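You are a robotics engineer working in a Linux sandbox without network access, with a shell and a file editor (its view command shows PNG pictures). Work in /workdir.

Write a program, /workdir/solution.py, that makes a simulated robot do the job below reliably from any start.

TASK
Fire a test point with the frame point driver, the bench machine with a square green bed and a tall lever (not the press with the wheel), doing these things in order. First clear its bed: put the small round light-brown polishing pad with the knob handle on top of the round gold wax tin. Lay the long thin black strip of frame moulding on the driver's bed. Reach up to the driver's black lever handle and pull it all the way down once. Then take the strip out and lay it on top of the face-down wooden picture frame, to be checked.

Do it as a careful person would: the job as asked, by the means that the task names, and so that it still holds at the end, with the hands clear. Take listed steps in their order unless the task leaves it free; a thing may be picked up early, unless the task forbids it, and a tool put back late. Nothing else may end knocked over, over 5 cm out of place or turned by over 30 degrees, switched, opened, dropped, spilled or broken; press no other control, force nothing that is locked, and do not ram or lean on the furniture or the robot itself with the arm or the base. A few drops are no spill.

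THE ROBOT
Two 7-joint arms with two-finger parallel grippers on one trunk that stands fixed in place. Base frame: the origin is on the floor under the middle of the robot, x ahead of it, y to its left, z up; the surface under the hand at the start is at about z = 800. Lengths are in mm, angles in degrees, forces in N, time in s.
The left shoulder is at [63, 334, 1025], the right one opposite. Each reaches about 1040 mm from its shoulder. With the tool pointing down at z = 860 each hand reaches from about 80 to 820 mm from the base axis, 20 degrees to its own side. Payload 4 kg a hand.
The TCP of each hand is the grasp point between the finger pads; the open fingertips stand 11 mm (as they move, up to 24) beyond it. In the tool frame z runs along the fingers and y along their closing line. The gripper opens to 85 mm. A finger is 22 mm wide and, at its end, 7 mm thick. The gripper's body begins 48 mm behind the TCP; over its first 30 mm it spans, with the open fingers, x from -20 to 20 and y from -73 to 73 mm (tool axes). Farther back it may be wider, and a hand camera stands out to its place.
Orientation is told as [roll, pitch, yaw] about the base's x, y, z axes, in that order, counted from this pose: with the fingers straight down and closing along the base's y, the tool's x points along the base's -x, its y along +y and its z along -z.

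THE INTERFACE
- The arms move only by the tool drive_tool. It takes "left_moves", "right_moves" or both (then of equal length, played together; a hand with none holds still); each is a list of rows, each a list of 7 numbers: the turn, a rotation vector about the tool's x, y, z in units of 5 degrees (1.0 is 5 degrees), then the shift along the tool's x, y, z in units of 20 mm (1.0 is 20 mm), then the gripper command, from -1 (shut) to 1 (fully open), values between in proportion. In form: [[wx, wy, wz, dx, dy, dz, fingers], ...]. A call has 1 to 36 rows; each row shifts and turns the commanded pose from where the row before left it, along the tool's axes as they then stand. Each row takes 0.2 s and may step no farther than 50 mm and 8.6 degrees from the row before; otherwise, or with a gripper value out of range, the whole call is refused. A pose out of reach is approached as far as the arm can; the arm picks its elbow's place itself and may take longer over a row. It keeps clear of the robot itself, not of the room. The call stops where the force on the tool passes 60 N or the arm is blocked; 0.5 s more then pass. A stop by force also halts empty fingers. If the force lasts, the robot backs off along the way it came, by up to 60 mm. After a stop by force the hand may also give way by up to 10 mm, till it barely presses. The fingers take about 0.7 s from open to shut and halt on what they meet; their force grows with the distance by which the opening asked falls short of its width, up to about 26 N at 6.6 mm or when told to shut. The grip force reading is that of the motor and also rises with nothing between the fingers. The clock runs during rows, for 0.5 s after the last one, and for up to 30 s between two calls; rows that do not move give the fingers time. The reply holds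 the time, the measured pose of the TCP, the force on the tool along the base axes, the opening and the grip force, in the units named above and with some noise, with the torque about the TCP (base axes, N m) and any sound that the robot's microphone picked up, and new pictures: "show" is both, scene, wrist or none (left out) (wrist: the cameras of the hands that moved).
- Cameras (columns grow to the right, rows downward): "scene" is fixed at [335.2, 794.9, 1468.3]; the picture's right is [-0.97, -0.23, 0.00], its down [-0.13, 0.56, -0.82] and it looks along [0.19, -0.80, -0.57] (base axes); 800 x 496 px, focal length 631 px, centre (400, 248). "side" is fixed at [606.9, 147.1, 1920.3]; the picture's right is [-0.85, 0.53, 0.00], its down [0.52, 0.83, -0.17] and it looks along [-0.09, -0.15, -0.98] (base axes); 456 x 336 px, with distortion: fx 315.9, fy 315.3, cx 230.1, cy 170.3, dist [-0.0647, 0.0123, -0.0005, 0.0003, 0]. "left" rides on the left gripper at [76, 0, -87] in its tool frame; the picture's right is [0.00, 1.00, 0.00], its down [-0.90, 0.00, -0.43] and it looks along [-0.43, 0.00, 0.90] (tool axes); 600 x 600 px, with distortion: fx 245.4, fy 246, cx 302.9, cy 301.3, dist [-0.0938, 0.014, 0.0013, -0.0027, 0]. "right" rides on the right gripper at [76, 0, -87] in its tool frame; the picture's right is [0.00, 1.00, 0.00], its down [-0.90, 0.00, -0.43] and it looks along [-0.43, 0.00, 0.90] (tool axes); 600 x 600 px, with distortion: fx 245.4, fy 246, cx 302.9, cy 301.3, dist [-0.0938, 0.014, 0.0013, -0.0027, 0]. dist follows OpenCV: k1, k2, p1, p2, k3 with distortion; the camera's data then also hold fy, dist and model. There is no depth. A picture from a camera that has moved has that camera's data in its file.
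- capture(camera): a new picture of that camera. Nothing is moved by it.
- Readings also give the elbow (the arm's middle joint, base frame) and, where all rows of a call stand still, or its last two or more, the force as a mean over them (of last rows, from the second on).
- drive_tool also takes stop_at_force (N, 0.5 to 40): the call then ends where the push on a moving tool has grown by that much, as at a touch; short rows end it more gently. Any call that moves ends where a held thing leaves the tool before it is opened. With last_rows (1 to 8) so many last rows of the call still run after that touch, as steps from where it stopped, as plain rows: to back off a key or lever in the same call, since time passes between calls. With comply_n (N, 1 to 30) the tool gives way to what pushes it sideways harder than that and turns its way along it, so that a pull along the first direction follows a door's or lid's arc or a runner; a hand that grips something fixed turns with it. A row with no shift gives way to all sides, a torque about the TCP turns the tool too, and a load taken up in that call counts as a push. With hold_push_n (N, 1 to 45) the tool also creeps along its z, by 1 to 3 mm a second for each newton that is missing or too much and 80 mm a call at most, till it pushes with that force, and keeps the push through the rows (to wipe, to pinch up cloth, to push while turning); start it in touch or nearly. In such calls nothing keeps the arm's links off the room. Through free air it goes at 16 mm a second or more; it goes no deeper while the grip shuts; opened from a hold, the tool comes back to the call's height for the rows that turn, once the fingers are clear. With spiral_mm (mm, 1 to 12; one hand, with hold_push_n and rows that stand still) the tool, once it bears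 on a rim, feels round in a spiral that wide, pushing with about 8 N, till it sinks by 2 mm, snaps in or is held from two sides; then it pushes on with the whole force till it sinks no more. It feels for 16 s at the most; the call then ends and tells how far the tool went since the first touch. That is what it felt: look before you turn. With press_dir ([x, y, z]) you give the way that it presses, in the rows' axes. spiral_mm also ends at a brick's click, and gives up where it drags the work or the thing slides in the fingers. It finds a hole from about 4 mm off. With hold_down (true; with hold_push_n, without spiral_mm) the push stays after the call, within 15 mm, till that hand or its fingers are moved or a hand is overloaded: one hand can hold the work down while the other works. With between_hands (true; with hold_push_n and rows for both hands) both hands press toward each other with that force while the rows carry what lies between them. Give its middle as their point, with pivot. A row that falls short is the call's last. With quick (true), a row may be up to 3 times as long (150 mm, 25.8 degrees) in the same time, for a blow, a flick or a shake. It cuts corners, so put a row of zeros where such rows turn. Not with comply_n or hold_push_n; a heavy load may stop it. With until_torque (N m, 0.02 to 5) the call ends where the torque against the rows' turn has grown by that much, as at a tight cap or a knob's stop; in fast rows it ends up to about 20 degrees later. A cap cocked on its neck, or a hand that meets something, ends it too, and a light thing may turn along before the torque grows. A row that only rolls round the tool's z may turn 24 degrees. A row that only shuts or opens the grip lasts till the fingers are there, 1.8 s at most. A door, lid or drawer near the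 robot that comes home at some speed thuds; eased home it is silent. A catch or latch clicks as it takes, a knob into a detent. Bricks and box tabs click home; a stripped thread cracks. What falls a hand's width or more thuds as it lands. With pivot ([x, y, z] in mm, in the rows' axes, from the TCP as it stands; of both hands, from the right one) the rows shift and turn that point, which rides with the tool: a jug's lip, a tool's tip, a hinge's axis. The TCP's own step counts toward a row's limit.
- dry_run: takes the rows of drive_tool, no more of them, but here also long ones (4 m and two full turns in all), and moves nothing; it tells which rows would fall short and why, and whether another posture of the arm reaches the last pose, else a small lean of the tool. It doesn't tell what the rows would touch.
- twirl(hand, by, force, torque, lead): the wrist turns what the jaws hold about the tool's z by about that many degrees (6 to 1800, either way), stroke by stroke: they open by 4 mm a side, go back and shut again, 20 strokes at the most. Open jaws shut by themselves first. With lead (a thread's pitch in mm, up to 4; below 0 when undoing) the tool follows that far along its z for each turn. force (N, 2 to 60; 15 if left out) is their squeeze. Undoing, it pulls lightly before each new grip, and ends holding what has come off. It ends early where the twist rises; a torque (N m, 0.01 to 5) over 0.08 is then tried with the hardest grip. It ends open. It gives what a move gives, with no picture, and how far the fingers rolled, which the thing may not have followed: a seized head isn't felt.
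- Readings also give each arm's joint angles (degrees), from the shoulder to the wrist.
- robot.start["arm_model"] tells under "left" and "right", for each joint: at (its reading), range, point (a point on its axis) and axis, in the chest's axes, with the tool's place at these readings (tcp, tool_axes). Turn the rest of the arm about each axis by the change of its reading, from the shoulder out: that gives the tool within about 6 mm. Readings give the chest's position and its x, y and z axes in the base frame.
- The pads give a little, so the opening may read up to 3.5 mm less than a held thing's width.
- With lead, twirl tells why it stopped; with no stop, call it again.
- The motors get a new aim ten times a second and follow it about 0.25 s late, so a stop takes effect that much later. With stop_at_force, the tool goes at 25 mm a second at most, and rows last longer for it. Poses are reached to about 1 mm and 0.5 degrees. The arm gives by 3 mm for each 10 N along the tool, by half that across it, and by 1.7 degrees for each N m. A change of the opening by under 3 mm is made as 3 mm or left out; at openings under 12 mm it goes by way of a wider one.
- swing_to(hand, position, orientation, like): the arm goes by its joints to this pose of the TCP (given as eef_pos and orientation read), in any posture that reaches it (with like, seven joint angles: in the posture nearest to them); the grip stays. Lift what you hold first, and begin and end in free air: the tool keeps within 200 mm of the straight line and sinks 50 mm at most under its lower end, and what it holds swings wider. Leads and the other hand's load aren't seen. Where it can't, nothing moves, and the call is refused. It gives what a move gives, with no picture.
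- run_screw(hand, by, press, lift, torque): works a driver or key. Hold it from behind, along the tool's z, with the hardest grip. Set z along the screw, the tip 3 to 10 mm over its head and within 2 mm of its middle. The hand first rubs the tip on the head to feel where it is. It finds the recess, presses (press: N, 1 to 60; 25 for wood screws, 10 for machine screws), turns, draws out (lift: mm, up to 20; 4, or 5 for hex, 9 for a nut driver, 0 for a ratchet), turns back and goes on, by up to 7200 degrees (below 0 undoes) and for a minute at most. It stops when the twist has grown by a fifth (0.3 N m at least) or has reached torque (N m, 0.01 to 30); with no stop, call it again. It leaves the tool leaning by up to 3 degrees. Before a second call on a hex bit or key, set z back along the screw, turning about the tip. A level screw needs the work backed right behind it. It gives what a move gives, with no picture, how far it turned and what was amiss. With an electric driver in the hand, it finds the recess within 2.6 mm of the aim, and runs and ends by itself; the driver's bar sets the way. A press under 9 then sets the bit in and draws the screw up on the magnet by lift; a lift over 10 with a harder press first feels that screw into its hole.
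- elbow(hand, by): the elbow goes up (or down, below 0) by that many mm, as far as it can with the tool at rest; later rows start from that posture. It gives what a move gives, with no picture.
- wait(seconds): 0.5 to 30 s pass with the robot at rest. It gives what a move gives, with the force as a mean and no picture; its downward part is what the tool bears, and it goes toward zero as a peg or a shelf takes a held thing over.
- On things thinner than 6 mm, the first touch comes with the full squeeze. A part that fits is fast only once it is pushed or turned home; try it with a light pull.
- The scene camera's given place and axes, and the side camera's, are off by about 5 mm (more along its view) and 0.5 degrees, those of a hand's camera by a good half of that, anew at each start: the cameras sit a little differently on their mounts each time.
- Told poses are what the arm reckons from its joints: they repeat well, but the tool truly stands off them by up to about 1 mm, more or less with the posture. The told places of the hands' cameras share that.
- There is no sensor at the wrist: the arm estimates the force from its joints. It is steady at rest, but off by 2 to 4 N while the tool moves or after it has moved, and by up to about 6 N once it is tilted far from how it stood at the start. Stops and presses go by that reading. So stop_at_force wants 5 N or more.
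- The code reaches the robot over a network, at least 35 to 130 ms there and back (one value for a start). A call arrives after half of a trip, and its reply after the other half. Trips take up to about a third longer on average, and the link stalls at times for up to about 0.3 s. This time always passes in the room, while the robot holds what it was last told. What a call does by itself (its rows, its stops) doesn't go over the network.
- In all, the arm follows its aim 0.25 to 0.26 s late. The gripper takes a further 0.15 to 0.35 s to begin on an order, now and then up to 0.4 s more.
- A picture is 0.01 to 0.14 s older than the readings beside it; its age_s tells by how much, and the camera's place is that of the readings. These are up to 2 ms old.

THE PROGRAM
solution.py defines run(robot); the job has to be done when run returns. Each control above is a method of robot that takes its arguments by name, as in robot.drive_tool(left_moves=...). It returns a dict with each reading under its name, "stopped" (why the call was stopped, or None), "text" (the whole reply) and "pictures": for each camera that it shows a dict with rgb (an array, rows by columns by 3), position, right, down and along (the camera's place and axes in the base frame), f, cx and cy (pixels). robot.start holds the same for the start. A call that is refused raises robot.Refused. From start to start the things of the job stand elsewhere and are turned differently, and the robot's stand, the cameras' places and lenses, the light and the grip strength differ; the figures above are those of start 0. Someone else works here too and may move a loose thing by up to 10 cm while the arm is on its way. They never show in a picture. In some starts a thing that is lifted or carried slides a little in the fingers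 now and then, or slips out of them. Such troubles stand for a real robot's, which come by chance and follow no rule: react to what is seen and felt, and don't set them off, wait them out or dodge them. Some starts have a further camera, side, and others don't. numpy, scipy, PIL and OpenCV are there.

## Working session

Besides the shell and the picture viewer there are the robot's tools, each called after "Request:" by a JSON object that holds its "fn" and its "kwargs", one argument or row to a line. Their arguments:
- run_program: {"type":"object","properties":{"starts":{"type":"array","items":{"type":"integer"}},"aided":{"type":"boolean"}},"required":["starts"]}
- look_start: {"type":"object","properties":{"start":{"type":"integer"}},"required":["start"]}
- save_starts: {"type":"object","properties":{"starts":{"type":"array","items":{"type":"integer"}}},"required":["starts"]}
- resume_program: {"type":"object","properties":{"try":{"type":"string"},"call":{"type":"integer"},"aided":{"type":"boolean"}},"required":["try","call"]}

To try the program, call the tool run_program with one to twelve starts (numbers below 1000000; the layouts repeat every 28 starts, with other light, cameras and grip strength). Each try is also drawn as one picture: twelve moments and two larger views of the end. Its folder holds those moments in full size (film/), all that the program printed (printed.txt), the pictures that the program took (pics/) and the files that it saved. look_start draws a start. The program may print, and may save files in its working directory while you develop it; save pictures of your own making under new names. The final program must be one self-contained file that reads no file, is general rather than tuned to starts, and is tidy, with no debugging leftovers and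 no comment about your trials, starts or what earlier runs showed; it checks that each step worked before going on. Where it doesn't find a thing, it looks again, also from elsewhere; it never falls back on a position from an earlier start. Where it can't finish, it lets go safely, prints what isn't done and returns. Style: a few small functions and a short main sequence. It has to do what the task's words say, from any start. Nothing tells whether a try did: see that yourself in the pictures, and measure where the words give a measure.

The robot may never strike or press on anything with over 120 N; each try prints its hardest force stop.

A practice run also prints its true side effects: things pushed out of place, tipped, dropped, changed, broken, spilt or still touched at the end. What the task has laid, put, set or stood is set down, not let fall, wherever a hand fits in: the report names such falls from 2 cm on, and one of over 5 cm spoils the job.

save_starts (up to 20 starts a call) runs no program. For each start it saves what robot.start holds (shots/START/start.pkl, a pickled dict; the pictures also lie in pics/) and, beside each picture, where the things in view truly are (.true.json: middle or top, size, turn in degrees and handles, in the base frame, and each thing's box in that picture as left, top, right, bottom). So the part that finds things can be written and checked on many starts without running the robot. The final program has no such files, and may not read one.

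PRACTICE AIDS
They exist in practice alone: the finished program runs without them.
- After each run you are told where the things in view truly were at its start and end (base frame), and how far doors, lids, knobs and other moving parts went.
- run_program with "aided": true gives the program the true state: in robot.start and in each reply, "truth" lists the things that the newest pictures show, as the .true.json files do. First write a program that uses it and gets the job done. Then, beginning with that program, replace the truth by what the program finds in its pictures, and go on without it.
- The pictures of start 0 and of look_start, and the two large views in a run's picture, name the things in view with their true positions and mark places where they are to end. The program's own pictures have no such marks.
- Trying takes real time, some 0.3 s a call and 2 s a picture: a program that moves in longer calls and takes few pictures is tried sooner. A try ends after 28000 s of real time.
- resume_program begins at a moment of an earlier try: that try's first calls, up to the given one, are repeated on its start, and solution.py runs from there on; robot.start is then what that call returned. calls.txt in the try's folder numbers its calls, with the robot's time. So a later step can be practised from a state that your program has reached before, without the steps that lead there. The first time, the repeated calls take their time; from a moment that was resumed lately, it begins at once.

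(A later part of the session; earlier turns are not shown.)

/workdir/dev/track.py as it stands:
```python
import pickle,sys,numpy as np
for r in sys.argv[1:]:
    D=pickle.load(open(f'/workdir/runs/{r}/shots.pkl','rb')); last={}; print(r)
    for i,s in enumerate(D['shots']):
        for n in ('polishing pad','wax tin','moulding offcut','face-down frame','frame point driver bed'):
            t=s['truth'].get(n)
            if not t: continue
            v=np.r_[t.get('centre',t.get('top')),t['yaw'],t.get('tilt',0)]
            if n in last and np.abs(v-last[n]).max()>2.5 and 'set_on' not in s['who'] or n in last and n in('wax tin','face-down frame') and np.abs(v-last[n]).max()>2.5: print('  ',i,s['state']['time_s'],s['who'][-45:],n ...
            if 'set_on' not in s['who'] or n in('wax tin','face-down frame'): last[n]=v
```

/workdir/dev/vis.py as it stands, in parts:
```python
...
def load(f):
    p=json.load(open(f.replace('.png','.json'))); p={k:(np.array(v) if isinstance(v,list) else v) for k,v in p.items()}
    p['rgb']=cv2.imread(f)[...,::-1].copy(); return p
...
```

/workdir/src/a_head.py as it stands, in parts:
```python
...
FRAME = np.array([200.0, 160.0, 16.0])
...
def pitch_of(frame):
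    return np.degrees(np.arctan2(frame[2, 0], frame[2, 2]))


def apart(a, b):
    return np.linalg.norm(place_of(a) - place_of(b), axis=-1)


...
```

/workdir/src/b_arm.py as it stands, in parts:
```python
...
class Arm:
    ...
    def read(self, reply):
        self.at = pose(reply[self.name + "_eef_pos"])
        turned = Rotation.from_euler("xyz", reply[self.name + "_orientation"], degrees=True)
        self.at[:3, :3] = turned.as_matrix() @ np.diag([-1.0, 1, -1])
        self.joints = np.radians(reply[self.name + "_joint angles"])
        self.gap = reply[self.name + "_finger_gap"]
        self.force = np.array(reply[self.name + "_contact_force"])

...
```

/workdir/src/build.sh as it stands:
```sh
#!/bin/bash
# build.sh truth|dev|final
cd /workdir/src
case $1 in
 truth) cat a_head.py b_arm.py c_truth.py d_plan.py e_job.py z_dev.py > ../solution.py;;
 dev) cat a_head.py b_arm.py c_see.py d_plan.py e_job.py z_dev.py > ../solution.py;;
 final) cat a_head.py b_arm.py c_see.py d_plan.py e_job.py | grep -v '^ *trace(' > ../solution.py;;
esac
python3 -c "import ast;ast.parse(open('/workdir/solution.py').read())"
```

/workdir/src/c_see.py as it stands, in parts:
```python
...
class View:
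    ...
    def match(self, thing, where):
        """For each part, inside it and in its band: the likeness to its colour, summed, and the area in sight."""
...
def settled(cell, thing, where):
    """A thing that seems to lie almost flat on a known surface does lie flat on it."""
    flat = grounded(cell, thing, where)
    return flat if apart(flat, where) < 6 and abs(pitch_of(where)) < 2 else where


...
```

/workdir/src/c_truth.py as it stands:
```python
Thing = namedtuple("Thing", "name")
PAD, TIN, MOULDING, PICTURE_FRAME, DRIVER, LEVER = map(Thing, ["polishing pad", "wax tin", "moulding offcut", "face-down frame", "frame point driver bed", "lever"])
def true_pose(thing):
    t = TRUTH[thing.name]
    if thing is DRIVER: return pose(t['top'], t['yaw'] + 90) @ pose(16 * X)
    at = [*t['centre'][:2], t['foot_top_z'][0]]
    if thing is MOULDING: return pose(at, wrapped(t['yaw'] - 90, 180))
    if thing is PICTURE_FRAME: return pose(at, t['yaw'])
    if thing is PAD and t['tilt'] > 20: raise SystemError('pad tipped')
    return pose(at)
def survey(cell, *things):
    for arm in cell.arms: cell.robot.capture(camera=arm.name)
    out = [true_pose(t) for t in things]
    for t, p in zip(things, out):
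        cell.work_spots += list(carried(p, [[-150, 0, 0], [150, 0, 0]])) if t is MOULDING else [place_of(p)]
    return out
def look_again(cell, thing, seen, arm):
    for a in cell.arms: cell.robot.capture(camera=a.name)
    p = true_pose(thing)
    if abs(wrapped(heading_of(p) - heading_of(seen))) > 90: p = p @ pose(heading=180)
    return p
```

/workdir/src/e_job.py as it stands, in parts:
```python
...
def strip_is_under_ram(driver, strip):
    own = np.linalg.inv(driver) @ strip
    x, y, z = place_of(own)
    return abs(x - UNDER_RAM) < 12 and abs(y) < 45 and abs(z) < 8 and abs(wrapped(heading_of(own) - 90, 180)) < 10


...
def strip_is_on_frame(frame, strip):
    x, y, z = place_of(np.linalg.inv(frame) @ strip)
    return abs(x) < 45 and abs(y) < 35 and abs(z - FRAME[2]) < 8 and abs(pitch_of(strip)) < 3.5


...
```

Request:
{"fn": "run_program", "kwargs": {
  "starts": [123,124,125,126,127,131,132,135,137,139,143,145],
  "aided": true
}}

```text
start 123: the program ran to its end; ended at 258 s after 111 calls; force stops 0; side effects: none; picture: runs/028_start123/film.png
truly, at the start (base frame, mm): polishing pad middle [410.0, -250.0, 847.0], turned 90.0 degrees; wax tin middle [780.0, -200.0, 808.0], turned 90.0 degrees; moulding offcut middle [598.0, 211.0, 808.0], turned 90.0 degrees; frame point driver bed top [469.0, -220.0, 822.0], turned -90.0 degrees; frame point driver lever middle [525.0, -220.0, 1050.0], turned to -0.0 degrees (shut 0.0, open 62.0); face-down frame middle [400.0, 50.0, 808.0], turned -88.0 degrees; warped book middle [420.0, 330.0, 815.0], turned -90.0 degrees; bag sealer arm middle [474.0, 588.0, 959.0], turned to -0.0 degrees (shut 0.0, open 28.0); bag sealer power switch middle [400.0, 542.0, 870.0], turned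 to -7.0 degrees (shut -7.0, open 7.0); warped book middle [640.0, 330.0, 815.0], turned -86.0 degrees; bag sealer middle [480.0, 630.0, 847.0], turned -90.0 degrees
truly, at the end (base frame, mm): polishing pad middle [780.0, -197.0, 838.0], turned 136.0 degrees; wax tin middle [780.0, -200.0, 808.0], turned 90.0 degrees; moulding offcut middle [399.0, 52.0, 824.0], turned -34.0 degrees; frame point driver bed top [469.0, -220.0, 822.0], turned -90.0 degrees; frame point driver lever middle [525.0, -220.0, 1050.0], turned to -0.0 degrees (shut 0.0, open 62.0); face-down frame middle [400.0, 50.0, 808.0], turned -88.0 degrees
truly, parts that move: frame point driver lever turns from 0 (shut) to 62 (open) degrees: -0 at the start, -0 to 62 on the way, -0 at the end; bag sealer arm turns from 0 (shut) to 28 (open) degrees: -0 at the start, -0 to -0 on the way, -0 at the end; bag sealer power switch turns from -7 (shut) to 7 (open) degrees: -7 at the start, -7 to -7 on the way, -7 at the end; frame point driver ram slides from 0 (shut) to 30 (open) mm: -0 at the start, -0 to 14.3 on the way, -0 at the end; book press wheel turns from 0 (shut) to 1800 (open) degrees: 0 at the start, 0 to 0 on the way, 0 at the end; book press platen slides from 0 (shut) to 60 (open) mm: -0 at the start, -0 to -0 on the way, -0 at the end
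Done: the point is fired, the pad is on the tin and the strip lies on the frame.

start 124: the program ran to its end; ended at 252 s after 112 calls; force stops 0; side effects: none; picture: runs/028_start124/film.png
truly, at the start (base frame, mm): polishing pad middle [360.0, -250.0, 847.0], turned 90.0 degrees; wax tin middle [730.0, -200.0, 808.0], turned 90.0 degrees; moulding offcut middle [548.0, 211.0, 808.0], turned 90.0 degrees; frame point driver bed top [419.0, -220.0, 822.0], turned -90.0 degrees; frame point driver lever middle [475.0, -220.0, 1050.0], turned to -0.0 degrees (shut 0.0, open 62.0); face-down frame middle [350.0, 50.0, 808.0], turned -88.0 degrees; bag sealer arm middle [424.0, 588.0, 959.0], turned to -0.0 degrees (shut 0.0, open 28.0); warped book middle [370.0, 330.0, 815.0], turned -90.0 degrees; bag sealer power switch middle [350.0, 542.0, 870.0], turned to -7.0 degrees (shut -7.0, open 7.0); warped book middle [590.0, 330.0, 815.0], turned -86.0 degrees; bag sealer middle [430.0, 630.0, 847.0], turned -90.0 degrees; frame point driver ram middle [482.0, -220.0, 863.0], slid to -0.0 (shut 0.0, open 30.0)
truly, at the end (base frame, mm): polishing pad middle [735.0, -202.0, 838.0], turned 127.0 degrees; wax tin middle [730.0, -200.0, 808.0], turned 90.0 degrees; moulding offcut middle [350.0, 51.0, 824.0], turned -34.0 degrees; frame point driver bed top [419.0, -220.0, 822.0], turned -90.0 degrees; frame point driver lever middle [475.0, -220.0, 1050.0], turned to -0.0 degrees (shut 0.0, open 62.0); face-down frame middle [350.0, 50.0, 808.0], turned -88.0 degrees; book press wheel middle [410.0, -607.0, 1024.0], turned to 0.0 degrees (shut 0.0, open 1800.0); frame point driver ram middle [482.0, -220.0, 863.0], slid to -0.0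 (shut 0.0, open 30.0)
truly, parts that move: frame point driver lever turns from 0 (shut) to 62 (open) degrees: -0 at the start, -0 to 62 on the way, -0 at the end; bag sealer arm turns from 0 (shut) to 28 (open) degrees: -0 at the start, -0 to -0 on the way, -0 at the end; bag sealer power switch turns from -7 (shut) to 7 (open) degrees: -7 at the start, -7 to -7 on the way, -7 at the end; frame point driver ram slides from 0 (shut) to 30 (open) mm: -0 at the start, -0 to 14.3 on the way, -0 at the end; book press wheel turns from 0 (shut) to 1800 (open) degrees: 0 at the start, 0 to 0 on the way, 0 at the end; book press platen slides from 0 (shut) to 60 (open) mm: -0 at the start, -0 to -0 on the way, -0 at the end
Done: the point is fired, the pad is on the tin and the strip lies on the frame.

start 125: the program ran to its end; ended at 253 s after 111 calls; force stops 0; side effects: none; picture: runs/028_start125/film.png
truly, at the start (base frame, mm): polishing pad middle [360.0, -250.0, 847.0], turned 90.0 degrees; wax tin middle [730.0, -200.0, 808.0], turned 90.0 degrees; moulding offcut middle [548.0, 211.0, 808.0], turned 90.0 degrees; frame point driver bed top [419.0, -220.0, 822.0], turned -90.0 degrees; frame point driver lever middle [475.0, -220.0, 1050.0], turned to -0.0 degrees (shut 0.0, open 62.0); face-down frame middle [350.0, 50.0, 808.0], turned -88.0 degrees; frame point driver ram middle [482.0, -220.0, 863.0], slid to -0.0 (shut 0.0, open 30.0)
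truly, at the end (base frame, mm): polishing pad middle [731.0, -200.0, 838.0], turned 102.0 degrees; wax tin middle [730.0, -200.0, 808.0], turned 90.0 degrees; moulding offcut middle [351.0, 50.0, 824.0], turned -35.0 degrees; frame point driver bed top [419.0, -220.0, 822.0], turned -90.0 degrees; frame point driver lever middle [475.0, -220.0, 1050.0], turned to -0.0 degrees (shut 0.0, open 62.0); face-down frame middle [350.0, 50.0, 808.0], turned -88.0 degrees; book press wheel middle [410.0, -607.0, 1024.0], turned to 0.0 degrees (shut 0.0, open 1800.0); frame point driver ram middle [482.0, -220.0, 863.0], slid to -0.0 (shut 0.0, open 30.0)
truly, parts that move: frame point driver lever turns from 0 (shut) to 62 (open) degrees: -0 at the start, -0 to 62 on the way, -0 at the end; frame point driver ram slides from 0 (shut) to 30 (open) mm: -0 at the start, -0 to 14.3 on the way, -0 at the end; bag sealer arm turns from 0 (shut) to 28 (open) degrees: -0 at the start, -0 to -0 on the way, -0 at the end; book press wheel turns from 0 (shut) to 1800 (open) degrees: 0 at the start, 0 to 0 on the way, 0 at the end; book press platen slides from 0 (shut) to 60 (open) mm: -0 at the start, -0 to -0 on the way, -0 at the end; bag sealer power switch turns from -7 (shut) to 7 (open) degrees: -7 at the start, -7 to -7 on the way, -7 at the end
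Done: the point is fired, the pad is on the tin and the strip lies on the frame.

start 126: the program ran to its end; ended at 297 s after 112 calls; force stops 0; side effects: none; picture: runs/028_start126/film.png
truly, at the start (base frame, mm): polishing pad middle [510.0, -300.0, 847.0], turned 90.0 degrees; wax tin middle [880.0, -250.0, 808.0], turned 90.0 degrees; moulding offcut middle [698.0, 161.0, 808.0], turned 90.0 degrees; frame point driver bed top [569.0, -270.0, 822.0], turned -90.0 degrees; frame point driver lever middle [625.0, -270.0, 1050.0], turned to -0.0 degrees (shut 0.0, open 62.0); face-down frame middle [500.0, 0.0, 808.0], turned -88.0 degrees; bag sealer power switch middle [500.0, 492.0, 870.0], turned to -7.0 degrees (shut -7.0, open 7.0); bag sealer arm middle [574.0, 538.0, 959.0], turned to -0.0 degrees (shut 0.0, open 28.0); warped book middle [520.0, 280.0, 815.0], turned -90.0 degrees; bag sealer middle [580.0, 580.0, 847.0], turned -90.0 degrees
truly, at the end (base frame, mm): polishing pad middle [878.0, -254.0, 838.0], turned 95.0 degrees; wax tin middle [880.0, -250.0, 808.0], turned 90.0 degrees; moulding offcut middle [502.0, -1.0, 824.0], turned -37.0 degrees; frame point driver bed top [569.0, -270.0, 822.0], turned -90.0 degrees; frame point driver lever middle [625.0, -270.0, 1050.0], turned to -0.0 degrees (shut 0.0, open 62.0); face-down frame middle [500.0, 0.0, 808.0], turned -88.0 degrees
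truly, parts that move: frame point driver lever turns from 0 (shut) to 62 (open) degrees: -0 at the start, -0 to 62 on the way, -0 at the end; bag sealer power switch turns from -7 (shut) to 7 (open) degrees: -7 at the start, -7 to -7 on the way, -7 at the end; bag sealer arm turns from 0 (shut) to 28 (open) degrees: -0 at the start, -0 to -0 on the way, -0 at the end; frame point driver ram slides from 0 (shut) to 30 (open) mm: -0 at the start, -0 to 14.3 on the way, -0 at the end; book press wheel turns from 0 (shut) to 1800 (open) degrees: 0 at the start, 0 to 0 on the way, 0 at the end; book press platen slides from 0 (shut) to 60 (open) mm: -0 at the start, -0 to -0 on the way, -0 at the end
Done: the point is fired, the pad is on the tin and the strip lies on the frame.

start 127: the program ran to its end; ended at 283 s after 122 calls; force stops 0; side effects: none; picture: runs/028_start127/film.png
truly, at the start (base frame, mm): polishing pad middle [510.0, -350.0, 847.0], turned 90.0 degrees; wax tin middle [880.0, -300.0, 808.0], turned 90.0 degrees; moulding offcut middle [698.0, 111.0, 808.0], turned 90.0 degrees; frame point driver bed top [569.0, -320.0, 822.0], turned -90.0 degrees; frame point driver lever middle [625.0, -320.0, 1050.0], turned to -0.0 degrees (shut 0.0, open 62.0); face-down frame middle [500.0, -50.0, 808.0], turned -88.0 degrees; bag sealer arm middle [574.0, 488.0, 959.0], turned to -0.0 degrees (shut 0.0, open 28.0); bag sealer power switch middle [500.0, 442.0, 870.0], turned to -7.0 degrees (shut -7.0, open 7.0); warped book middle [520.0, 230.0, 815.0], turned -90.0 degrees; bag sealer middle [580.0, 530.0, 847.0], turned -90.0 degrees
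truly, at the end (base frame, mm): polishing pad middle [880.0, -302.0, 838.0], turned 132.0 degrees; wax tin middle [880.0, -300.0, 808.0], turned 90.0 degrees; moulding offcut middle [501.0, -51.0, 824.0], turned -33.0 degrees; frame point driver bed top [569.0, -320.0, 822.0], turned -90.0 degrees; frame point driver lever middle [625.0, -320.0, 1050.0], turned to -0.0 degrees (shut 0.0, open 62.0); face-down frame middle [500.0, -50.0, 808.0], turned -88.0 degrees
truly, parts that move: frame point driver lever turns from 0 (shut) to 62 (open) degrees: -0 at the start, -0 to 62 on the way, -0 at the end; bag sealer arm turns from 0 (shut) to 28 (open) degrees: -0 at the start, -0 to -0 on the way, -0 at the end; bag sealer power switch turns from -7 (shut) to 7 (open) degrees: -7 at the start, -7 to -7 on the way, -7 at the end; frame point driver ram slides from 0 (shut) to 30 (open) mm: -0 at the start, -0 to 14.3 on the way, -0 at the end; book press wheel turns from 0 (shut) to 1800 (open) degrees: 0 at the start, 0 to 0 on the way, 0 at the end; book press platen slides from 0 (shut) to 60 (open) mm: -0 at the start, -0 to -0 on the way, -0 at the end
load strip: the strip has moved
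Done: the point is fired, the pad is on the tin and the strip lies on the frame.

start 131: the program ran to its end; ended at 256 s after 112 calls; force stops 0; side effects: none; picture: runs/028_start131/film.png
truly, at the start (base frame, mm): polishing pad middle [410.0, -200.0, 847.0], turned 90.0 degrees; wax tin middle [780.0, -150.0, 808.0], turned 90.0 degrees; moulding offcut middle [598.0, 261.0, 808.0], turned 90.0 degrees; frame point driver bed top [469.0, -170.0, 822.0], turned -90.0 degrees; frame point driver lever middle [525.0, -170.0, 1050.0], turned to -0.0 degrees (shut 0.0, open 62.0); face-down frame middle [400.0, 100.0, 808.0], turned -88.0 degrees
truly, at the end (base frame, mm): polishing pad middle [781.0, -152.0, 838.0], turned 115.0 degrees; wax tin middle [780.0, -150.0, 808.0], turned 90.0 degrees; moulding offcut middle [400.0, 100.0, 824.0], turned -34.0 degrees; frame point driver bed top [469.0, -170.0, 822.0], turned -90.0 degrees; frame point driver lever middle [525.0, -170.0, 1050.0], turned to -0.0 degrees (shut 0.0, open 62.0); face-down frame middle [400.0, 100.0, 808.0], turned -88.0 degrees; book press wheel middle [460.0, -557.0, 1024.0], turned to 0.0 degrees (shut 0.0, open 1800.0)
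truly, parts that move: frame point driver lever turns from 0 (shut) to 62 (open) degrees: -0 at the start, -0 to 62 on the way, -0 at the end; frame point driver ram slides from 0 (shut) to 30 (open) mm: -0 at the start, -0 to 14.3 on the way, -0 at the end; book press wheel turns from 0 (shut) to 1800 (open) degrees: 0 at the start, 0 to 0 on the way, 0 at the end; book press platen slides from 0 (shut) to 60 (open) mm: -0 at the start, -0 to -0 on the way, -0 at the end; bag sealer arm turns from 0 (shut) to 28 (open) degrees: -0 at the start, -0 to -0 on the way, -0 at the end; bag sealer power switch turns from -7 (shut) to 7 (open) degrees: -7 at the start, -7 to -7 on the way, -7 at the end
Done: the point is fired, the pad is on the tin and the strip lies on the frame.

start 132: the program ran to its end; ended at 305 s after 129 calls; force stops 0; side effects: none; picture: runs/028_start132/film.png
truly, at the start (base frame, mm): polishing pad middle [410.0, -250.0, 847.0], turned 90.0 degrees; wax tin middle [780.0, -200.0, 808.0], turned 90.0 degrees; moulding offcut middle [598.0, 211.0, 808.0], turned 90.0 degrees; frame point driver bed top [469.0, -220.0, 822.0], turned -90.0 degrees; frame point driver lever middle [525.0, -220.0, 1050.0], turned to -0.0 degrees (shut 0.0, open 62.0); face-down frame middle [400.0, 50.0, 808.0], turned -88.0 degrees; warped book middle [420.0, 330.0, 815.0], turned -90.0 degrees; bag sealer arm middle [474.0, 588.0, 959.0], turned to -0.0 degrees (shut 0.0, open 28.0); bag sealer power switch middle [400.0, 542.0, 870.0], turned to -7.0 degrees (shut -7.0, open 7.0); warped book middle [640.0, 330.0, 815.0], turned -86.0 degrees; bag sealer middle [480.0, 630.0, 847.0], turned -90.0 degrees
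truly, at the end (base frame, mm): polishing pad middle [785.0, -204.0, 838.0], turned 122.0 degrees; wax tin middle [780.0, -200.0, 808.0], turned 90.0 degrees; moulding offcut middle [399.0, 47.0, 824.0], turned -35.0 degrees; frame point driver bed top [469.0, -220.0, 822.0], turned -90.0 degrees; frame point driver lever middle [525.0, -220.0, 1050.0], turned to -0.0 degrees (shut 0.0, open 62.0); face-down frame middle [400.0, 50.0, 808.0], turned -88.0 degrees
truly, parts that move: frame point driver lever turns from 0 (shut) to 62 (open) degrees: -0 at the start, -0 to 62 on the way, -0 at the end; bag sealer arm turns from 0 (shut) to 28 (open) degrees: -0 at the start, -0 to -0 on the way, -0 at the end; bag sealer power switch turns from -7 (shut) to 7 (open) degrees: -7 at the start, -7 to -7 on the way, -7 at the end; frame point driver ram slides from 0 (shut) to 30 (open) mm: -0 at the start, -0 to 14.3 on the way, -0 at the end; book press wheel turns from 0 (shut) to 1800 (open) degrees: 0 at the start, 0 to 0 on the way, 0 at the end; book press platen slides from 0 (shut) to 60 (open) mm: -0 at the start, -0 to -0 on the way, -0 at the end
load strip: the strip slipped out of the fingers
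Done: the point is fired, the pad is on the tin and the strip lies on the frame.

start 135: the program ran to its end; ended at 270 s after 112 calls; force stops 0; side effects: none; picture: runs/028_start135/film.png
truly, at the start (base frame, mm): polishing pad middle [510.0, -300.0, 847.0], turned 90.0 degrees; wax tin middle [880.0, -250.0, 808.0], turned 90.0 degrees; moulding offcut middle [698.0, 161.0, 808.0], turned 90.0 degrees; frame point driver bed top [569.0, -270.0, 822.0], turned -90.0 degrees; frame point driver lever middle [625.0, -270.0, 1050.0], turned to -0.0 degrees (shut 0.0, open 62.0); face-down frame middle [500.0, 0.0, 808.0], turned -88.0 degrees; bag sealer power switch middle [500.0, 492.0, 870.0], turned to -7.0 degrees (shut -7.0, open 7.0); bag sealer arm middle [574.0, 538.0, 959.0], turned to -0.0 degrees (shut 0.0, open 28.0); warped book middle [520.0, 280.0, 815.0], turned -90.0 degrees; bag sealer middle [580.0, 580.0, 847.0], turned -90.0 degrees
truly, at the end (base frame, mm): polishing pad middle [880.0, -247.0, 838.0], turned 111.0 degrees; wax tin middle [880.0, -250.0, 808.0], turned 90.0 degrees; moulding offcut middle [501.0, 0.0, 824.0], turned -34.0 degrees; frame point driver bed top [569.0, -270.0, 822.0], turned -90.0 degrees; frame point driver lever middle [625.0, -270.0, 1050.0], turned to -0.0 degrees (shut 0.0, open 62.0); face-down frame middle [500.0, 0.0, 808.0], turned -88.0 degrees
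truly, parts that move: frame point driver lever turns from 0 (shut) to 62 (open) degrees: -0 at the start, -0 to 62 on the way, -0 at the end; bag sealer power switch turns from -7 (shut) to 7 (open) degrees: -7 at the start, -7 to -7 on the way, -7 at the end; bag sealer arm turns from 0 (shut) to 28 (open) degrees: -0 at the start, -0 to -0 on the way, -0 at the end; frame point driver ram slides from 0 (shut) to 30 (open) mm: -0 at the start, -0 to 14.3 on the way, -0 at the end; book press wheel turns from 0 (shut) to 1800 (open) degrees: 0 at the start, 0 to 0 on the way, 0 at the end; book press platen slides from 0 (shut) to 60 (open) mm: -0 at the start, -0 to -0 on the way, -0 at the end
Done: the point is fired, the pad is on the tin and the strip lies on the frame.

start 137: the program ran to its end; ended at 263 s after 112 calls; force stops 0; side effects: none; picture: runs/028_start137/film.png
truly, at the start (base frame, mm): polishing pad middle [460.0, -250.0, 847.0], turned 90.0 degrees; wax tin middle [830.0, -200.0, 808.0], turned 90.0 degrees; moulding offcut middle [648.0, 211.0, 808.0], turned 90.0 degrees; frame point driver bed top [519.0, -220.0, 822.0], turned -90.0 degrees; frame point driver lever middle [575.0, -220.0, 1050.0], turned to -0.0 degrees (shut 0.0, open 62.0); face-down frame middle [450.0, 50.0, 808.0], turned -88.0 degrees; warped book middle [470.0, 330.0, 815.0], turned -90.0 degrees; bag sealer arm middle [524.0, 588.0, 959.0], turned to -0.0 degrees (shut 0.0, open 28.0); bag sealer power switch middle [450.0, 542.0, 870.0], turned to -7.0 degrees (shut -7.0, open 7.0); bag sealer middle [530.0, 630.0, 847.0], turned -90.0 degrees; warped book middle [690.0, 330.0, 815.0], turned -86.0 degrees
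truly, at the end (base frame, mm): polishing pad middle [832.0, -201.0, 838.0], turned 141.0 degrees; wax tin middle [830.0, -200.0, 808.0], turned 90.0 degrees; moulding offcut middle [451.0, 54.0, 824.0], turned -35.0 degrees; frame point driver bed top [519.0, -220.0, 822.0], turned -90.0 degrees; frame point driver lever middle [575.0, -220.0, 1050.0], turned to -0.0 degrees (shut 0.0, open 62.0); face-down frame middle [450.0, 50.0, 808.0], turned -88.0 degrees
truly, parts that move: frame point driver lever turns from 0 (shut) to 62 (open) degrees: -0 at the start, -0 to 62 on the way, -0 at the end; bag sealer arm turns from 0 (shut) to 28 (open) degrees: -0 at the start, -0 to -0 on the way, -0 at the end; bag sealer power switch turns from -7 (shut) to 7 (open) degrees: -7 at the start, -7 to -7 on the way, -7 at the end; frame point driver ram slides from 0 (shut) to 30 (open) mm: -0 at the start, -0 to 14.3 on the way, -0 at the end; book press wheel turns from 0 (shut) to 1800 (open) degrees: 0 at the start, 0 to 0 on the way, 0 at the end; book press platen slides from 0 (shut) to 60 (open) mm: -0 at the start, -0 to -0 on the way, -0 at the end
Done: the point is fired, the pad is on the tin and the strip lies on the frame.

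start 139: the program ran to its end; ended at 462 s after 189 calls; force stops 0; side effects: none; picture: runs/028_start139/film.png
truly, at the start (base frame, mm): polishing pad middle [410.0, -350.0, 847.0], turned 90.0 degrees; wax tin middle [780.0, -300.0, 808.0], turned 90.0 degrees; moulding offcut middle [598.0, 111.0, 808.0], turned 90.0 degrees; frame point driver bed top [469.0, -320.0, 822.0], turned -90.0 degrees; frame point driver lever middle [525.0, -320.0, 1050.0], turned to -0.0 degrees (shut 0.0, open 62.0); face-down frame middle [400.0, -50.0, 808.0], turned -88.0 degrees; bag sealer arm middle [474.0, 488.0, 959.0], turned to -0.0 degrees (shut 0.0, open 28.0); bag sealer power switch middle [400.0, 442.0, 870.0], turned to -7.0 degrees (shut -7.0, open 7.0); warped book middle [420.0, 230.0, 815.0], turned -90.0 degrees; bag sealer middle [480.0, 530.0, 847.0], turned -90.0 degrees; warped book middle [640.0, 230.0, 815.0], turned -86.0 degrees
truly, at the end (base frame, mm): polishing pad middle [780.0, -301.0, 838.0], turned 68.0 degrees; wax tin middle [780.0, -300.0, 808.0], turned 90.0 degrees; moulding offcut middle [403.0, -44.0, 824.0], turned -36.0 degrees; frame point driver bed top [469.0, -320.0, 822.0], turned -90.0 degrees; frame point driver lever middle [525.0, -320.0, 1050.0], turned to -0.0 degrees (shut 0.0, open 62.0); face-down frame middle [399.0, -50.0, 808.0], turned -88.0 degrees; bag sealer arm middle [474.0, 488.0, 959.0], turned to -0.0 degrees (shut 0.0, open 28.0)
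truly, parts that move: frame point driver lever turns from 0 (shut) to 62 (open) degrees: -0 at the start, -0 to 62 on the way, -0 at the end; bag sealer arm turns from 0 (shut) to 28 (open) degrees: -0 at the start, -0 to -0 on the way, -0 at the end; bag sealer power switch turns from -7 (shut) to 7 (open) degrees: -7 at the start, -7 to -7 on the way, -7 at the end; frame point driver ram slides from 0 (shut) to 30 (open) mm: -0 at the start, -0 to 14.3 on the way, -0 at the end; book press wheel turns from 0 (shut) to 1800 (open) degrees: 0 at the start, 0 to 0 on the way, 0 at the end; book press platen slides from 0 (shut) to 60 (open) mm: -0 at the start, -0 to -0 on the way, -0 at the end
clear bed: the polishing pad has moved
unload strip: the strip is not on the frame
unload strip: the strip is not on the frame
unload strip: the strip is not on the frame
Done: the point is fired, the pad is on the tin and the strip lies on the frame.

start 143: the program ran to its end; ended at 274 s after 120 calls; force stops 0; side effects: none; picture: runs/028_start143/film.png
truly, at the start (base frame, mm): polishing pad middle [410.0, -250.0, 847.0], turned 90.0 degrees; wax tin middle [780.0, -200.0, 808.0], turned 90.0 degrees; moulding offcut middle [598.0, 211.0, 808.0], turned 90.0 degrees; frame point driver bed top [469.0, -220.0, 822.0], turned -90.0 degrees; frame point driver lever middle [525.0, -220.0, 1050.0], turned to -0.0 degrees (shut 0.0, open 62.0); face-down frame middle [400.0, 50.0, 808.0], turned -88.0 degrees
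truly, at the end (base frame, mm): polishing pad middle [783.0, -199.0, 838.0], turned 107.0 degrees; wax tin middle [780.0, -200.0, 808.0], turned 90.0 degrees; moulding offcut middle [399.0, 49.0, 824.0], turned -33.0 degrees; frame point driver bed top [469.0, -220.0, 822.0], turned -90.0 degrees; frame point driver lever middle [525.0, -220.0, 1050.0], turned to -0.0 degrees (shut 0.0, open 62.0); face-down frame middle [400.0, 50.0, 808.0], turned -88.0 degrees
truly, parts that move: frame point driver lever turns from 0 (shut) to 62 (open) degrees: -0 at the start, -0 to 62 on the way, -0 at the end; bag sealer arm turns from 0 (shut) to 28 (open) degrees: -0 at the start, -0 to -0 on the way, -0 at the end; frame point driver ram slides from 0 (shut) to 30 (open) mm: -0 at the start, -0 to 14.3 on the way, -0 at the end; book press wheel turns from 0 (shut) to 1800 (open) degrees: 0 at the start, 0 to 0 on the way, 0 at the end; book press platen slides from 0 (shut) to 60 (open) mm: -0 at the start, -0 to -0 on the way, -0 at the end; bag sealer power switch turns from -7 (shut) to 7 (open) degrees: -7 at the start, -7 to -7 on the way, -7 at the end
load strip: the strip has moved
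Done: the point is fired, the pad is on the tin and the strip lies on the frame.

start 145: the program ran to its end; ended at 323 s after 128 calls; force stops 0; side effects: none; picture: runs/028_start145/film.png
truly, at the start (base frame, mm): polishing pad middle [510.0, -300.0, 847.0], turned 90.0 degrees; wax tin middle [880.0, -250.0, 808.0], turned 90.0 degrees; moulding offcut middle [698.0, 161.0, 808.0], turned 90.0 degrees; frame point driver bed top [569.0, -270.0, 822.0], turned -90.0 degrees; frame point driver lever middle [625.0, -270.0, 1050.0], turned to -0.0 degrees (shut 0.0, open 62.0); face-down frame middle [500.0, 0.0, 808.0], turned -88.0 degrees; bag sealer power switch middle [500.0, 492.0, 870.0], turned to -7.0 degrees (shut -7.0, open 7.0); bag sealer arm middle [574.0, 538.0, 959.0], turned to -0.0 degrees (shut 0.0, open 28.0); warped book middle [520.0, 280.0, 815.0], turned -90.0 degrees; bag sealer middle [580.0, 580.0, 847.0], turned -90.0 degrees
truly, at the end (base frame, mm): polishing pad middle [880.0, -251.0, 838.0], turned 129.0 degrees; wax tin middle [880.0, -250.0, 808.0], turned 90.0 degrees; moulding offcut middle [500.0, 1.0, 824.0], turned -34.0 degrees; frame point driver bed top [569.0, -270.0, 822.0], turned -90.0 degrees; frame point driver lever middle [625.0, -270.0, 1050.0], turned to -0.0 degrees (shut 0.0, open 62.0); face-down frame middle [500.0, 0.0, 808.0], turned -88.0 degrees
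truly, parts that move: frame point driver lever turns from 0 (shut) to 62 (open) degrees: -0 at the start, -0 to 62 on the way, -0 at the end; bag sealer power switch turns from -7 (shut) to 7 (open) degrees: -7 at the start, -7 to -7 on the way, -7 at the end; bag sealer arm turns from 0 (shut) to 28 (open) degrees: -0 at the start, -0 to -0 on the way, -0 at the end; frame point driver ram slides from 0 (shut) to 30 (open) mm: -0 at the start, -0 to 14.3 on the way, -0 at the end; book press wheel turns from 0 (shut) to 1800 (open) degrees: 0 at the start, 0 to 0 on the way, 0 at the end; book press platen slides from 0 (shut) to 60 (open) mm: -0 at the start, -0 to -0 on the way, -0 at the end
load strip: the strip slipped out of the fingers
Done: the point is fired, the pad is on the tin and the strip lies on the frame.
```

```bash
cd /workdir && grep -n "^find\|^again\|^mount" runs/028_start139/log.txt | sed -n '1,6p;17,60p' | cut -c1-100; python3 dev/track.py 028_start139
```

```text
9:mount left [-0.02 -0.01 -0.3 ] [ 0.6  0.3 -7.1]
18:mount right [ 0.18  0.02 -0.2 ] [2.3 0.6 2.1]
21:find point driver 0.69 [ 486.2 -321.5  822. ] 0.2 0.0
22:find wax tin 0.77 [ 781.2 -300.5  800. ] 90.0 0.0
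23:find picture frame 0.64 [400.3 -49.  800. ] 92.4 0.0
24:find strip 0.62 [604.3 110.9 793.6] -0.3 -1.2
70:find strip 0.67 [602.2 111.8 793.8] -0.3 -1.2
75:again strip 0.8 [596.9 111.6 793.8] 0.1 -1.2
95:find point driver 0.67 [ 486.1 -321.3  822. ] -0.1 0.0
96:find strip 0.52 [ 524.9 -323.5  817. ] -88.8 -0.8
126:find picture frame 0.71 [399.7 -48.6 800. ] 91.9 0.0
127:find strip 0.49 [ 525.6 -324.   817.8] -88.3 -1.0
132:again strip 0.59 [ 522.9 -316.7  822. ] -89.7 0.0
141:again picture frame 0.71 [400.7 -48.  800. ] 91.7 0.0
151:find picture frame 0.51 [400.  -48.8 800. ] 92.8 0.0
152:find strip 0.72 [400.3 -48.7 806.9] -124.4 0.5
155:find picture frame 0.52 [399.9 -48.8 800. ] 92.6 0.0
156:find strip 0.72 [400.  -48.9 805.1] -124.6 0.1
161:again strip 0.73 [397.5 -50.6 816. ] 55.3 0.0
170:again picture frame 0.75 [400.2 -47.7 800. ] 92.0 0.0
180:find picture frame 0.52 [399.4 -48.8 800. ] 93.0 0.0
181:find strip 0.72 [400.8 -48.8 807. ] -130.8 0.0
184:find picture frame 0.53 [399.2 -48.5 800. ] 93.1 0.0
185:find strip 0.72 [401.3 -47.9 807.1] -130.8 0.8
190:again strip 0.76 [405.5 -41.6 807.1] -131.3 0.8
199:again picture frame 0.73 [398.9 -49.6 800. ] 92.3 0.0
209:find picture frame 0.52 [399. -49. 800.] 92.6 0.0
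210:find strip 0.72 [394.2 -56.8 807.4] -125.1 -0.1
213:find picture frame 0.52 [399.  -48.8 800. ] 92.7 0.0
214:find strip 0.72 [394.3 -56.5 807.3] -125.2 -0.1
219:again strip 0.74 [389.  -61.9 807.3] -125.3 -0.1
228:again picture frame 0.73 [400.4 -46.5 800. ] 92.1 0.0
238:find picture frame 0.53 [399.  -48.7 800. ] 92.8 0.0
239:find strip 0.71 [403.9 -43.3 808.7] -125.9 -0.2
242:find wax tin 0.54 [ 780.8 -299.8  800. ] 90.0 0.0
243:find polishing pad 0.62 [ 783.3 -303.4  813. ] 103.9 0.0
028_start139
   13 61.5 >put_pad_on_tin>take_pad>reach_for>look_again polishing pad [454, -383, 847, 90, 0]
   14 72.3 clear_bed>survey polishing pad [466, -392, 847, 90, 0]
   18 129.1 clear_bed>survey polishing pad [780, -301, 838, 68, 0]
   23 186.5 load_strip>survey moulding offcut [523, -321, 830, 1, 0]
   29 288.5 unload_strip>survey moulding offcut [398, -51, 824, -35, 0]
   35 363.5 unload_strip>survey moulding offcut [399, -50, 824, -41, 0]
   41 408.1 unload_strip>survey moulding offcut [392, -59, 824, -35, 0]
   47 460.1 unload_strip>survey moulding offcut [403, -44, 824, -36, 0]
```

```bash
cd /workdir && python3 - <<'E'
p='src/c_see.py'; s=open(p).read()
s=s.replace("return flat if apart(flat, where) < 6 and abs(pitch_of(where)) < 2 else where","return flat if apart(flat, where) < 12 and abs(pitch_of(where)) < 2 else where")
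open(p,'w').write(s)
p='src/e_job.py'; s=open(p).read()
s=s.replace("abs(y) < 45 and abs(z) < 8 and","abs(y) < 45 and abs(z) < 14 and")
s=s.replace("abs(z - FRAME[2]) < 8 and abs(pitch_of(strip)) < 3.5","abs(z - FRAME[2]) < 14 and abs(pitch_of(strip)) < 3.5")
open(p,'w').write(s)
E
cat > dev/stats.py <<'E'
"""Score and error statistics of what the logs found, against the truth of the shot before."""
import sys,re,pickle,numpy as np,collections
N={'point driver':('frame point driver bed',[16,0,0]),'wax tin':('wax tin',[0,0,-8]),'picture frame':('face-down frame',[0,0,-8]),'strip':('moulding offcut',[0,0,-8]),'polishing pad':('polishing pad',[0,0,-25])}
R=collections.defaultdict(list)
for r in sys.argv[1:]:
    S=pickle.load(open(f'{r}/shots.pkl','rb'))['shots']
    for l in open(f'{r}/log.txt'):
        if l.startswith('shot'): s=S[int(l.split()[1])]
        m=re.match(r'(find|again) (.*?) (-?[\d.]+) \[(.*?)\] (\S+) (\S+)',l)
        if m:
            n,o=N[m[2]]; t=s['truth'].get(n)
            if t and n in s['fresh']: R[m[1],m[2],s['who'].split('>')[0][:6]].append([float(m[3]),*(np.array(m[4].split(),float)-np.add(t.get('centre',t.get('top')),o)),float(m[6]),r])
np.set_printoptions(precision=0,suppress=True)
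for k,v in sorted(R.items()):
    a=np.array([x[:5] for x in v]); i=a[:,0].argmin()
    print(*k,len(a),'score %.2f (%s) med %.2f'%(a[i,0],v[i][5][-12:],np.median(a[:,0])),'err',a[:,1:].min(0),a[:,1:].max(0))
E
python3 dev/stats.py runs/027_* runs/028_* runs/024_*
```

```text
again picture frame unload 29 score 0.61 (028_start126) med 0.72 err [-2. -3.  0.  0.] [3. 6. 0. 0.]
again polishing pad clear_ 29 score 0.70 (028_start139) med 0.80 err [-26.  -2.   0.   0.] [ 1. 17.  0.  0.]
again strip load_s 37 score 0.74 (024_start107) med 0.80 err [-11.  -4.  -8.  -1.] [12.  1.  1.  0.]
again strip unload 29 score 0.58 (028_start126) med 0.68 err [-3. -3. -9. -0.] [6. 8. 0. 1.]
again wax tin clear_ 26 score 0.44 (028_start143) med 0.52 err [-3. -7.  0.  0.] [2. 1. 0. 0.]
find picture frame get_re 26 score 0.45 (028_start124) med 0.67 err [-2. -2.  0.  0.] [2. 2. 0. 0.]
find picture frame load_s 37 score 0.45 (027_start112) med 0.71 err [-2. -2.  0.  0.] [3. 2. 0. 0.]
find picture frame unload 58 score 0.50 (027_start111) med 0.55 err [-3. -2.  0.  0.] [2. 3. 0. 0.]
find point driver get_re 26 score 0.65 (024_start107) med 0.69 err [-4. -4.  0.  0.] [7. 2. 0. 0.]
find point driver load_s 26 score 0.63 (024_start107) med 0.67 err [-4. -4.  0.  0.] [7. 1. 0. 0.]
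find polishing pad check_ 26 score 0.54 (027_start117) med 0.65 err [-1. -8.  0.  0.] [8. 2. 0. 0.]
find polishing pad clear_ 56 score 0.45 (028_start139) med 0.58 err [-1. -5.  0.  0.] [8. 2. 0. 0.]
find strip get_re 26 score 0.56 (028_start124) med 0.60 err [-2. -3. -8. -2.] [7. 2. 2. 0.]
find strip load_s 63 score 0.45 (028_start127) med 0.61 err [ -2.  -8. -23.  -2.] [7. 2. 1. 1.]
find strip unload 58 score 0.46 (028_start126) med 0.70 err [ -3.  -4. -11.  -2.] [5. 5. 2. 2.]
find wax tin check_ 26 score 0.49 (027_start116) med 0.56 err [-3. -3.  0.  0.] [4. 4. 0. 0.]
find wax tin clear_ 56 score 0.50 (027_start116) med 0.78 err [-4. -3.  0.  0.] [5. 4. 0. 0.]
find wax tin get_re 26 score 0.75 (027_start117) med 0.80 err [-3. -3.  0.  0.] [5. 4. 0. 0.]
```

```bash
cd /workdir && cat >> dev/stats.py <<'E'
for k,v in R.items():
    for x in v:
        if k[1]=='strip' and abs(x[3])>7 and '139' not in x[5]: print(k,np.array(x[:5]).round(1).tolist(),x[5])
E
python3 dev/stats.py runs/027_* runs/028_* runs/024_* | grep "^("; python3 dev/track.py 028_start132 028_start145 028_start127 028_start143; grep "^find strip\|^again strip" runs/028_start132/log.txt runs/028_start145/log.txt | cut -c9-100
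```

```text
('find', 'strip', 'get_re') [0.6, 7.4, -2.1, -7.8, -0.8] runs/027_start122
('find', 'strip', 'load_s') [0.6, 7.3, -2.1, -7.5, -0.8] runs/027_start122
('find', 'strip', 'load_s') [0.7, 5.8, -7.9, -22.6, 1.1] runs/024_start107
('again', 'strip', 'load_s') [0.8, -2.4, -1.2, -7.5, -0.8] runs/027_start122
028_start132
   15 95.4 clear_bed>survey polishing pad [785, -204, 838, 122, 0]
   20 147.6 load_strip>survey moulding offcut [457, -140, 830, -1, 0]
   23 199.0 load_strip>survey moulding offcut [521, -223, 830, 0, 0]
   29 302.6 unload_strip>survey moulding offcut [399, 47, 824, -35, 0]
028_start145
   15 116.0 clear_bed>survey polishing pad [880, -251, 838, 129, 0]
   20 160.2 load_strip>survey moulding offcut [569, -25, 824, 38, 0]
   23 214.2 load_strip>survey moulding offcut [621, -271, 830, 1, 0]
   29 320.3 unload_strip>survey moulding offcut [500, 1, 824, -34, 0]
028_start127
   15 94.2 clear_bed>survey polishing pad [880, -302, 838, 132, 0]
   19 112.7 load_strip>take_strip>reach_for>look_again moulding offcut [728, 119, 808, 90, 0]
   23 176.9 load_strip>survey moulding offcut [623, -318, 830, 1, 0]
   29 280.8 unload_strip>survey moulding offcut [501, -51, 824, -33, 0]
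028_start143
   15 93.7 clear_bed>survey polishing pad [783, -199, 838, 107, 0]
   19 110.9 load_strip>take_strip>reach_for>look_again moulding offcut [630, 210, 808, 90, 0]
   20 119.1 load_strip>survey moulding offcut [657, 208, 808, 90, 0]
   23 172.9 load_strip>survey moulding offcut [523, -219, 830, 1, 0]
   29 271.6 unload_strip>survey moulding offcut [399, 49, 824, -33, 0]
_start132/log.txt:find strip 0.61 [604.2 209.7 795.6] 0.1 -1.3
_start132/log.txt:find strip 0.63 [602.4 210.  797.4] 0.2 -1.4
_start132/log.txt:again strip 0.82 [597.5 211.  800. ] 0.1 0.0
_start132/log.txt:find strip 0.68 [ 459.5 -146.6  819.1] -90.2 -0.8
_start132/log.txt:again strip 0.81 [ 457.3 -140.9  822. ] -90.5 0.0
_start132/log.txt:find strip 0.58 [ 523.1 -228.9  818.4] -91.1 -0.3
_start132/log.txt:find strip 0.57 [ 522.  -225.1  820.5] -89.9 -1.3
_start132/log.txt:again strip 0.68 [ 521.3 -223.2  822. ] -90.1 0.0
_start132/log.txt:find strip 0.73 [401.7  46.8 809.4] -125.2 1.2
_start145/log.txt:find strip 0.58 [699.5 162.4 795.2] -0.1 -0.4
_start145/log.txt:find strip 0.61 [703.2 161.4 795.1] 0.2 -1.0
_start145/log.txt:again strip 0.79 [699.4 159.9 800. ] 0.1 0.0
_start145/log.txt:find strip 0.68 [571.8 -31.  810.6] 127.8 0.4
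_start145/log.txt:again strip 0.8 [568.6 -26.8 816. ] 127.7 0.0
_start145/log.txt:find strip 0.48 [ 619.9 -271.3  820.6] 91.3 1.2
_start145/log.txt:find strip 0.5 [ 620.2 -275.   820. ] 91.0 1.0
_start145/log.txt:again strip 0.69 [ 621.2 -271.3  822. ] 91.2 0.0
_start145/log.txt:find strip 0.68 [499.5  -0.  810.7] 55.8 -0.3
```

```bash
cd /workdir && src/build.sh final && wc solution.py && awk 'length>120{print FILENAME": "FNR": "length}' solution.py; python3 -m pyflakes solution.py 2>&1 | head; python3 - <<'E'
import ast,re,collections
s=open('/workdir/solution.py').read(); t=ast.parse(s)
names=collections.Counter(re.findall(r'[A-Za-z_]\w*',s))
for n in ast.walk(t):
    if isinstance(n,(ast.FunctionDef,ast.ClassDef)) and names[n.name]<2: print('unused',n.name)
    if isinstance(n,ast.Name) and isinstance(n.ctx,ast.Store) and names[n.id]<2: print('unused',n.id)
    if isinstance(n,ast.FunctionDef):
        st={x.id for x in ast.walk(n) if isinstance(x,ast.Name) and isinstance(x.ctx,ast.Store)}|{a.arg for a in n.args.args}; ld={x.id for x in ast.walk(n) if isinstance(x,ast.Name) and isinstance(x.ctx,ast.Load)}
        if st-ld-{'_','self'}: print(n.name,st-ld)
        if n.end_lineno-n.lineno>26: print('long',n.name,n.end_lineno-n.lineno)
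E
grep -n "trace\|open(\|pickle" solution.py
```

```text
 1242  6909 56885 solution.py
python3.13: No module named pyflakes
unused run
```

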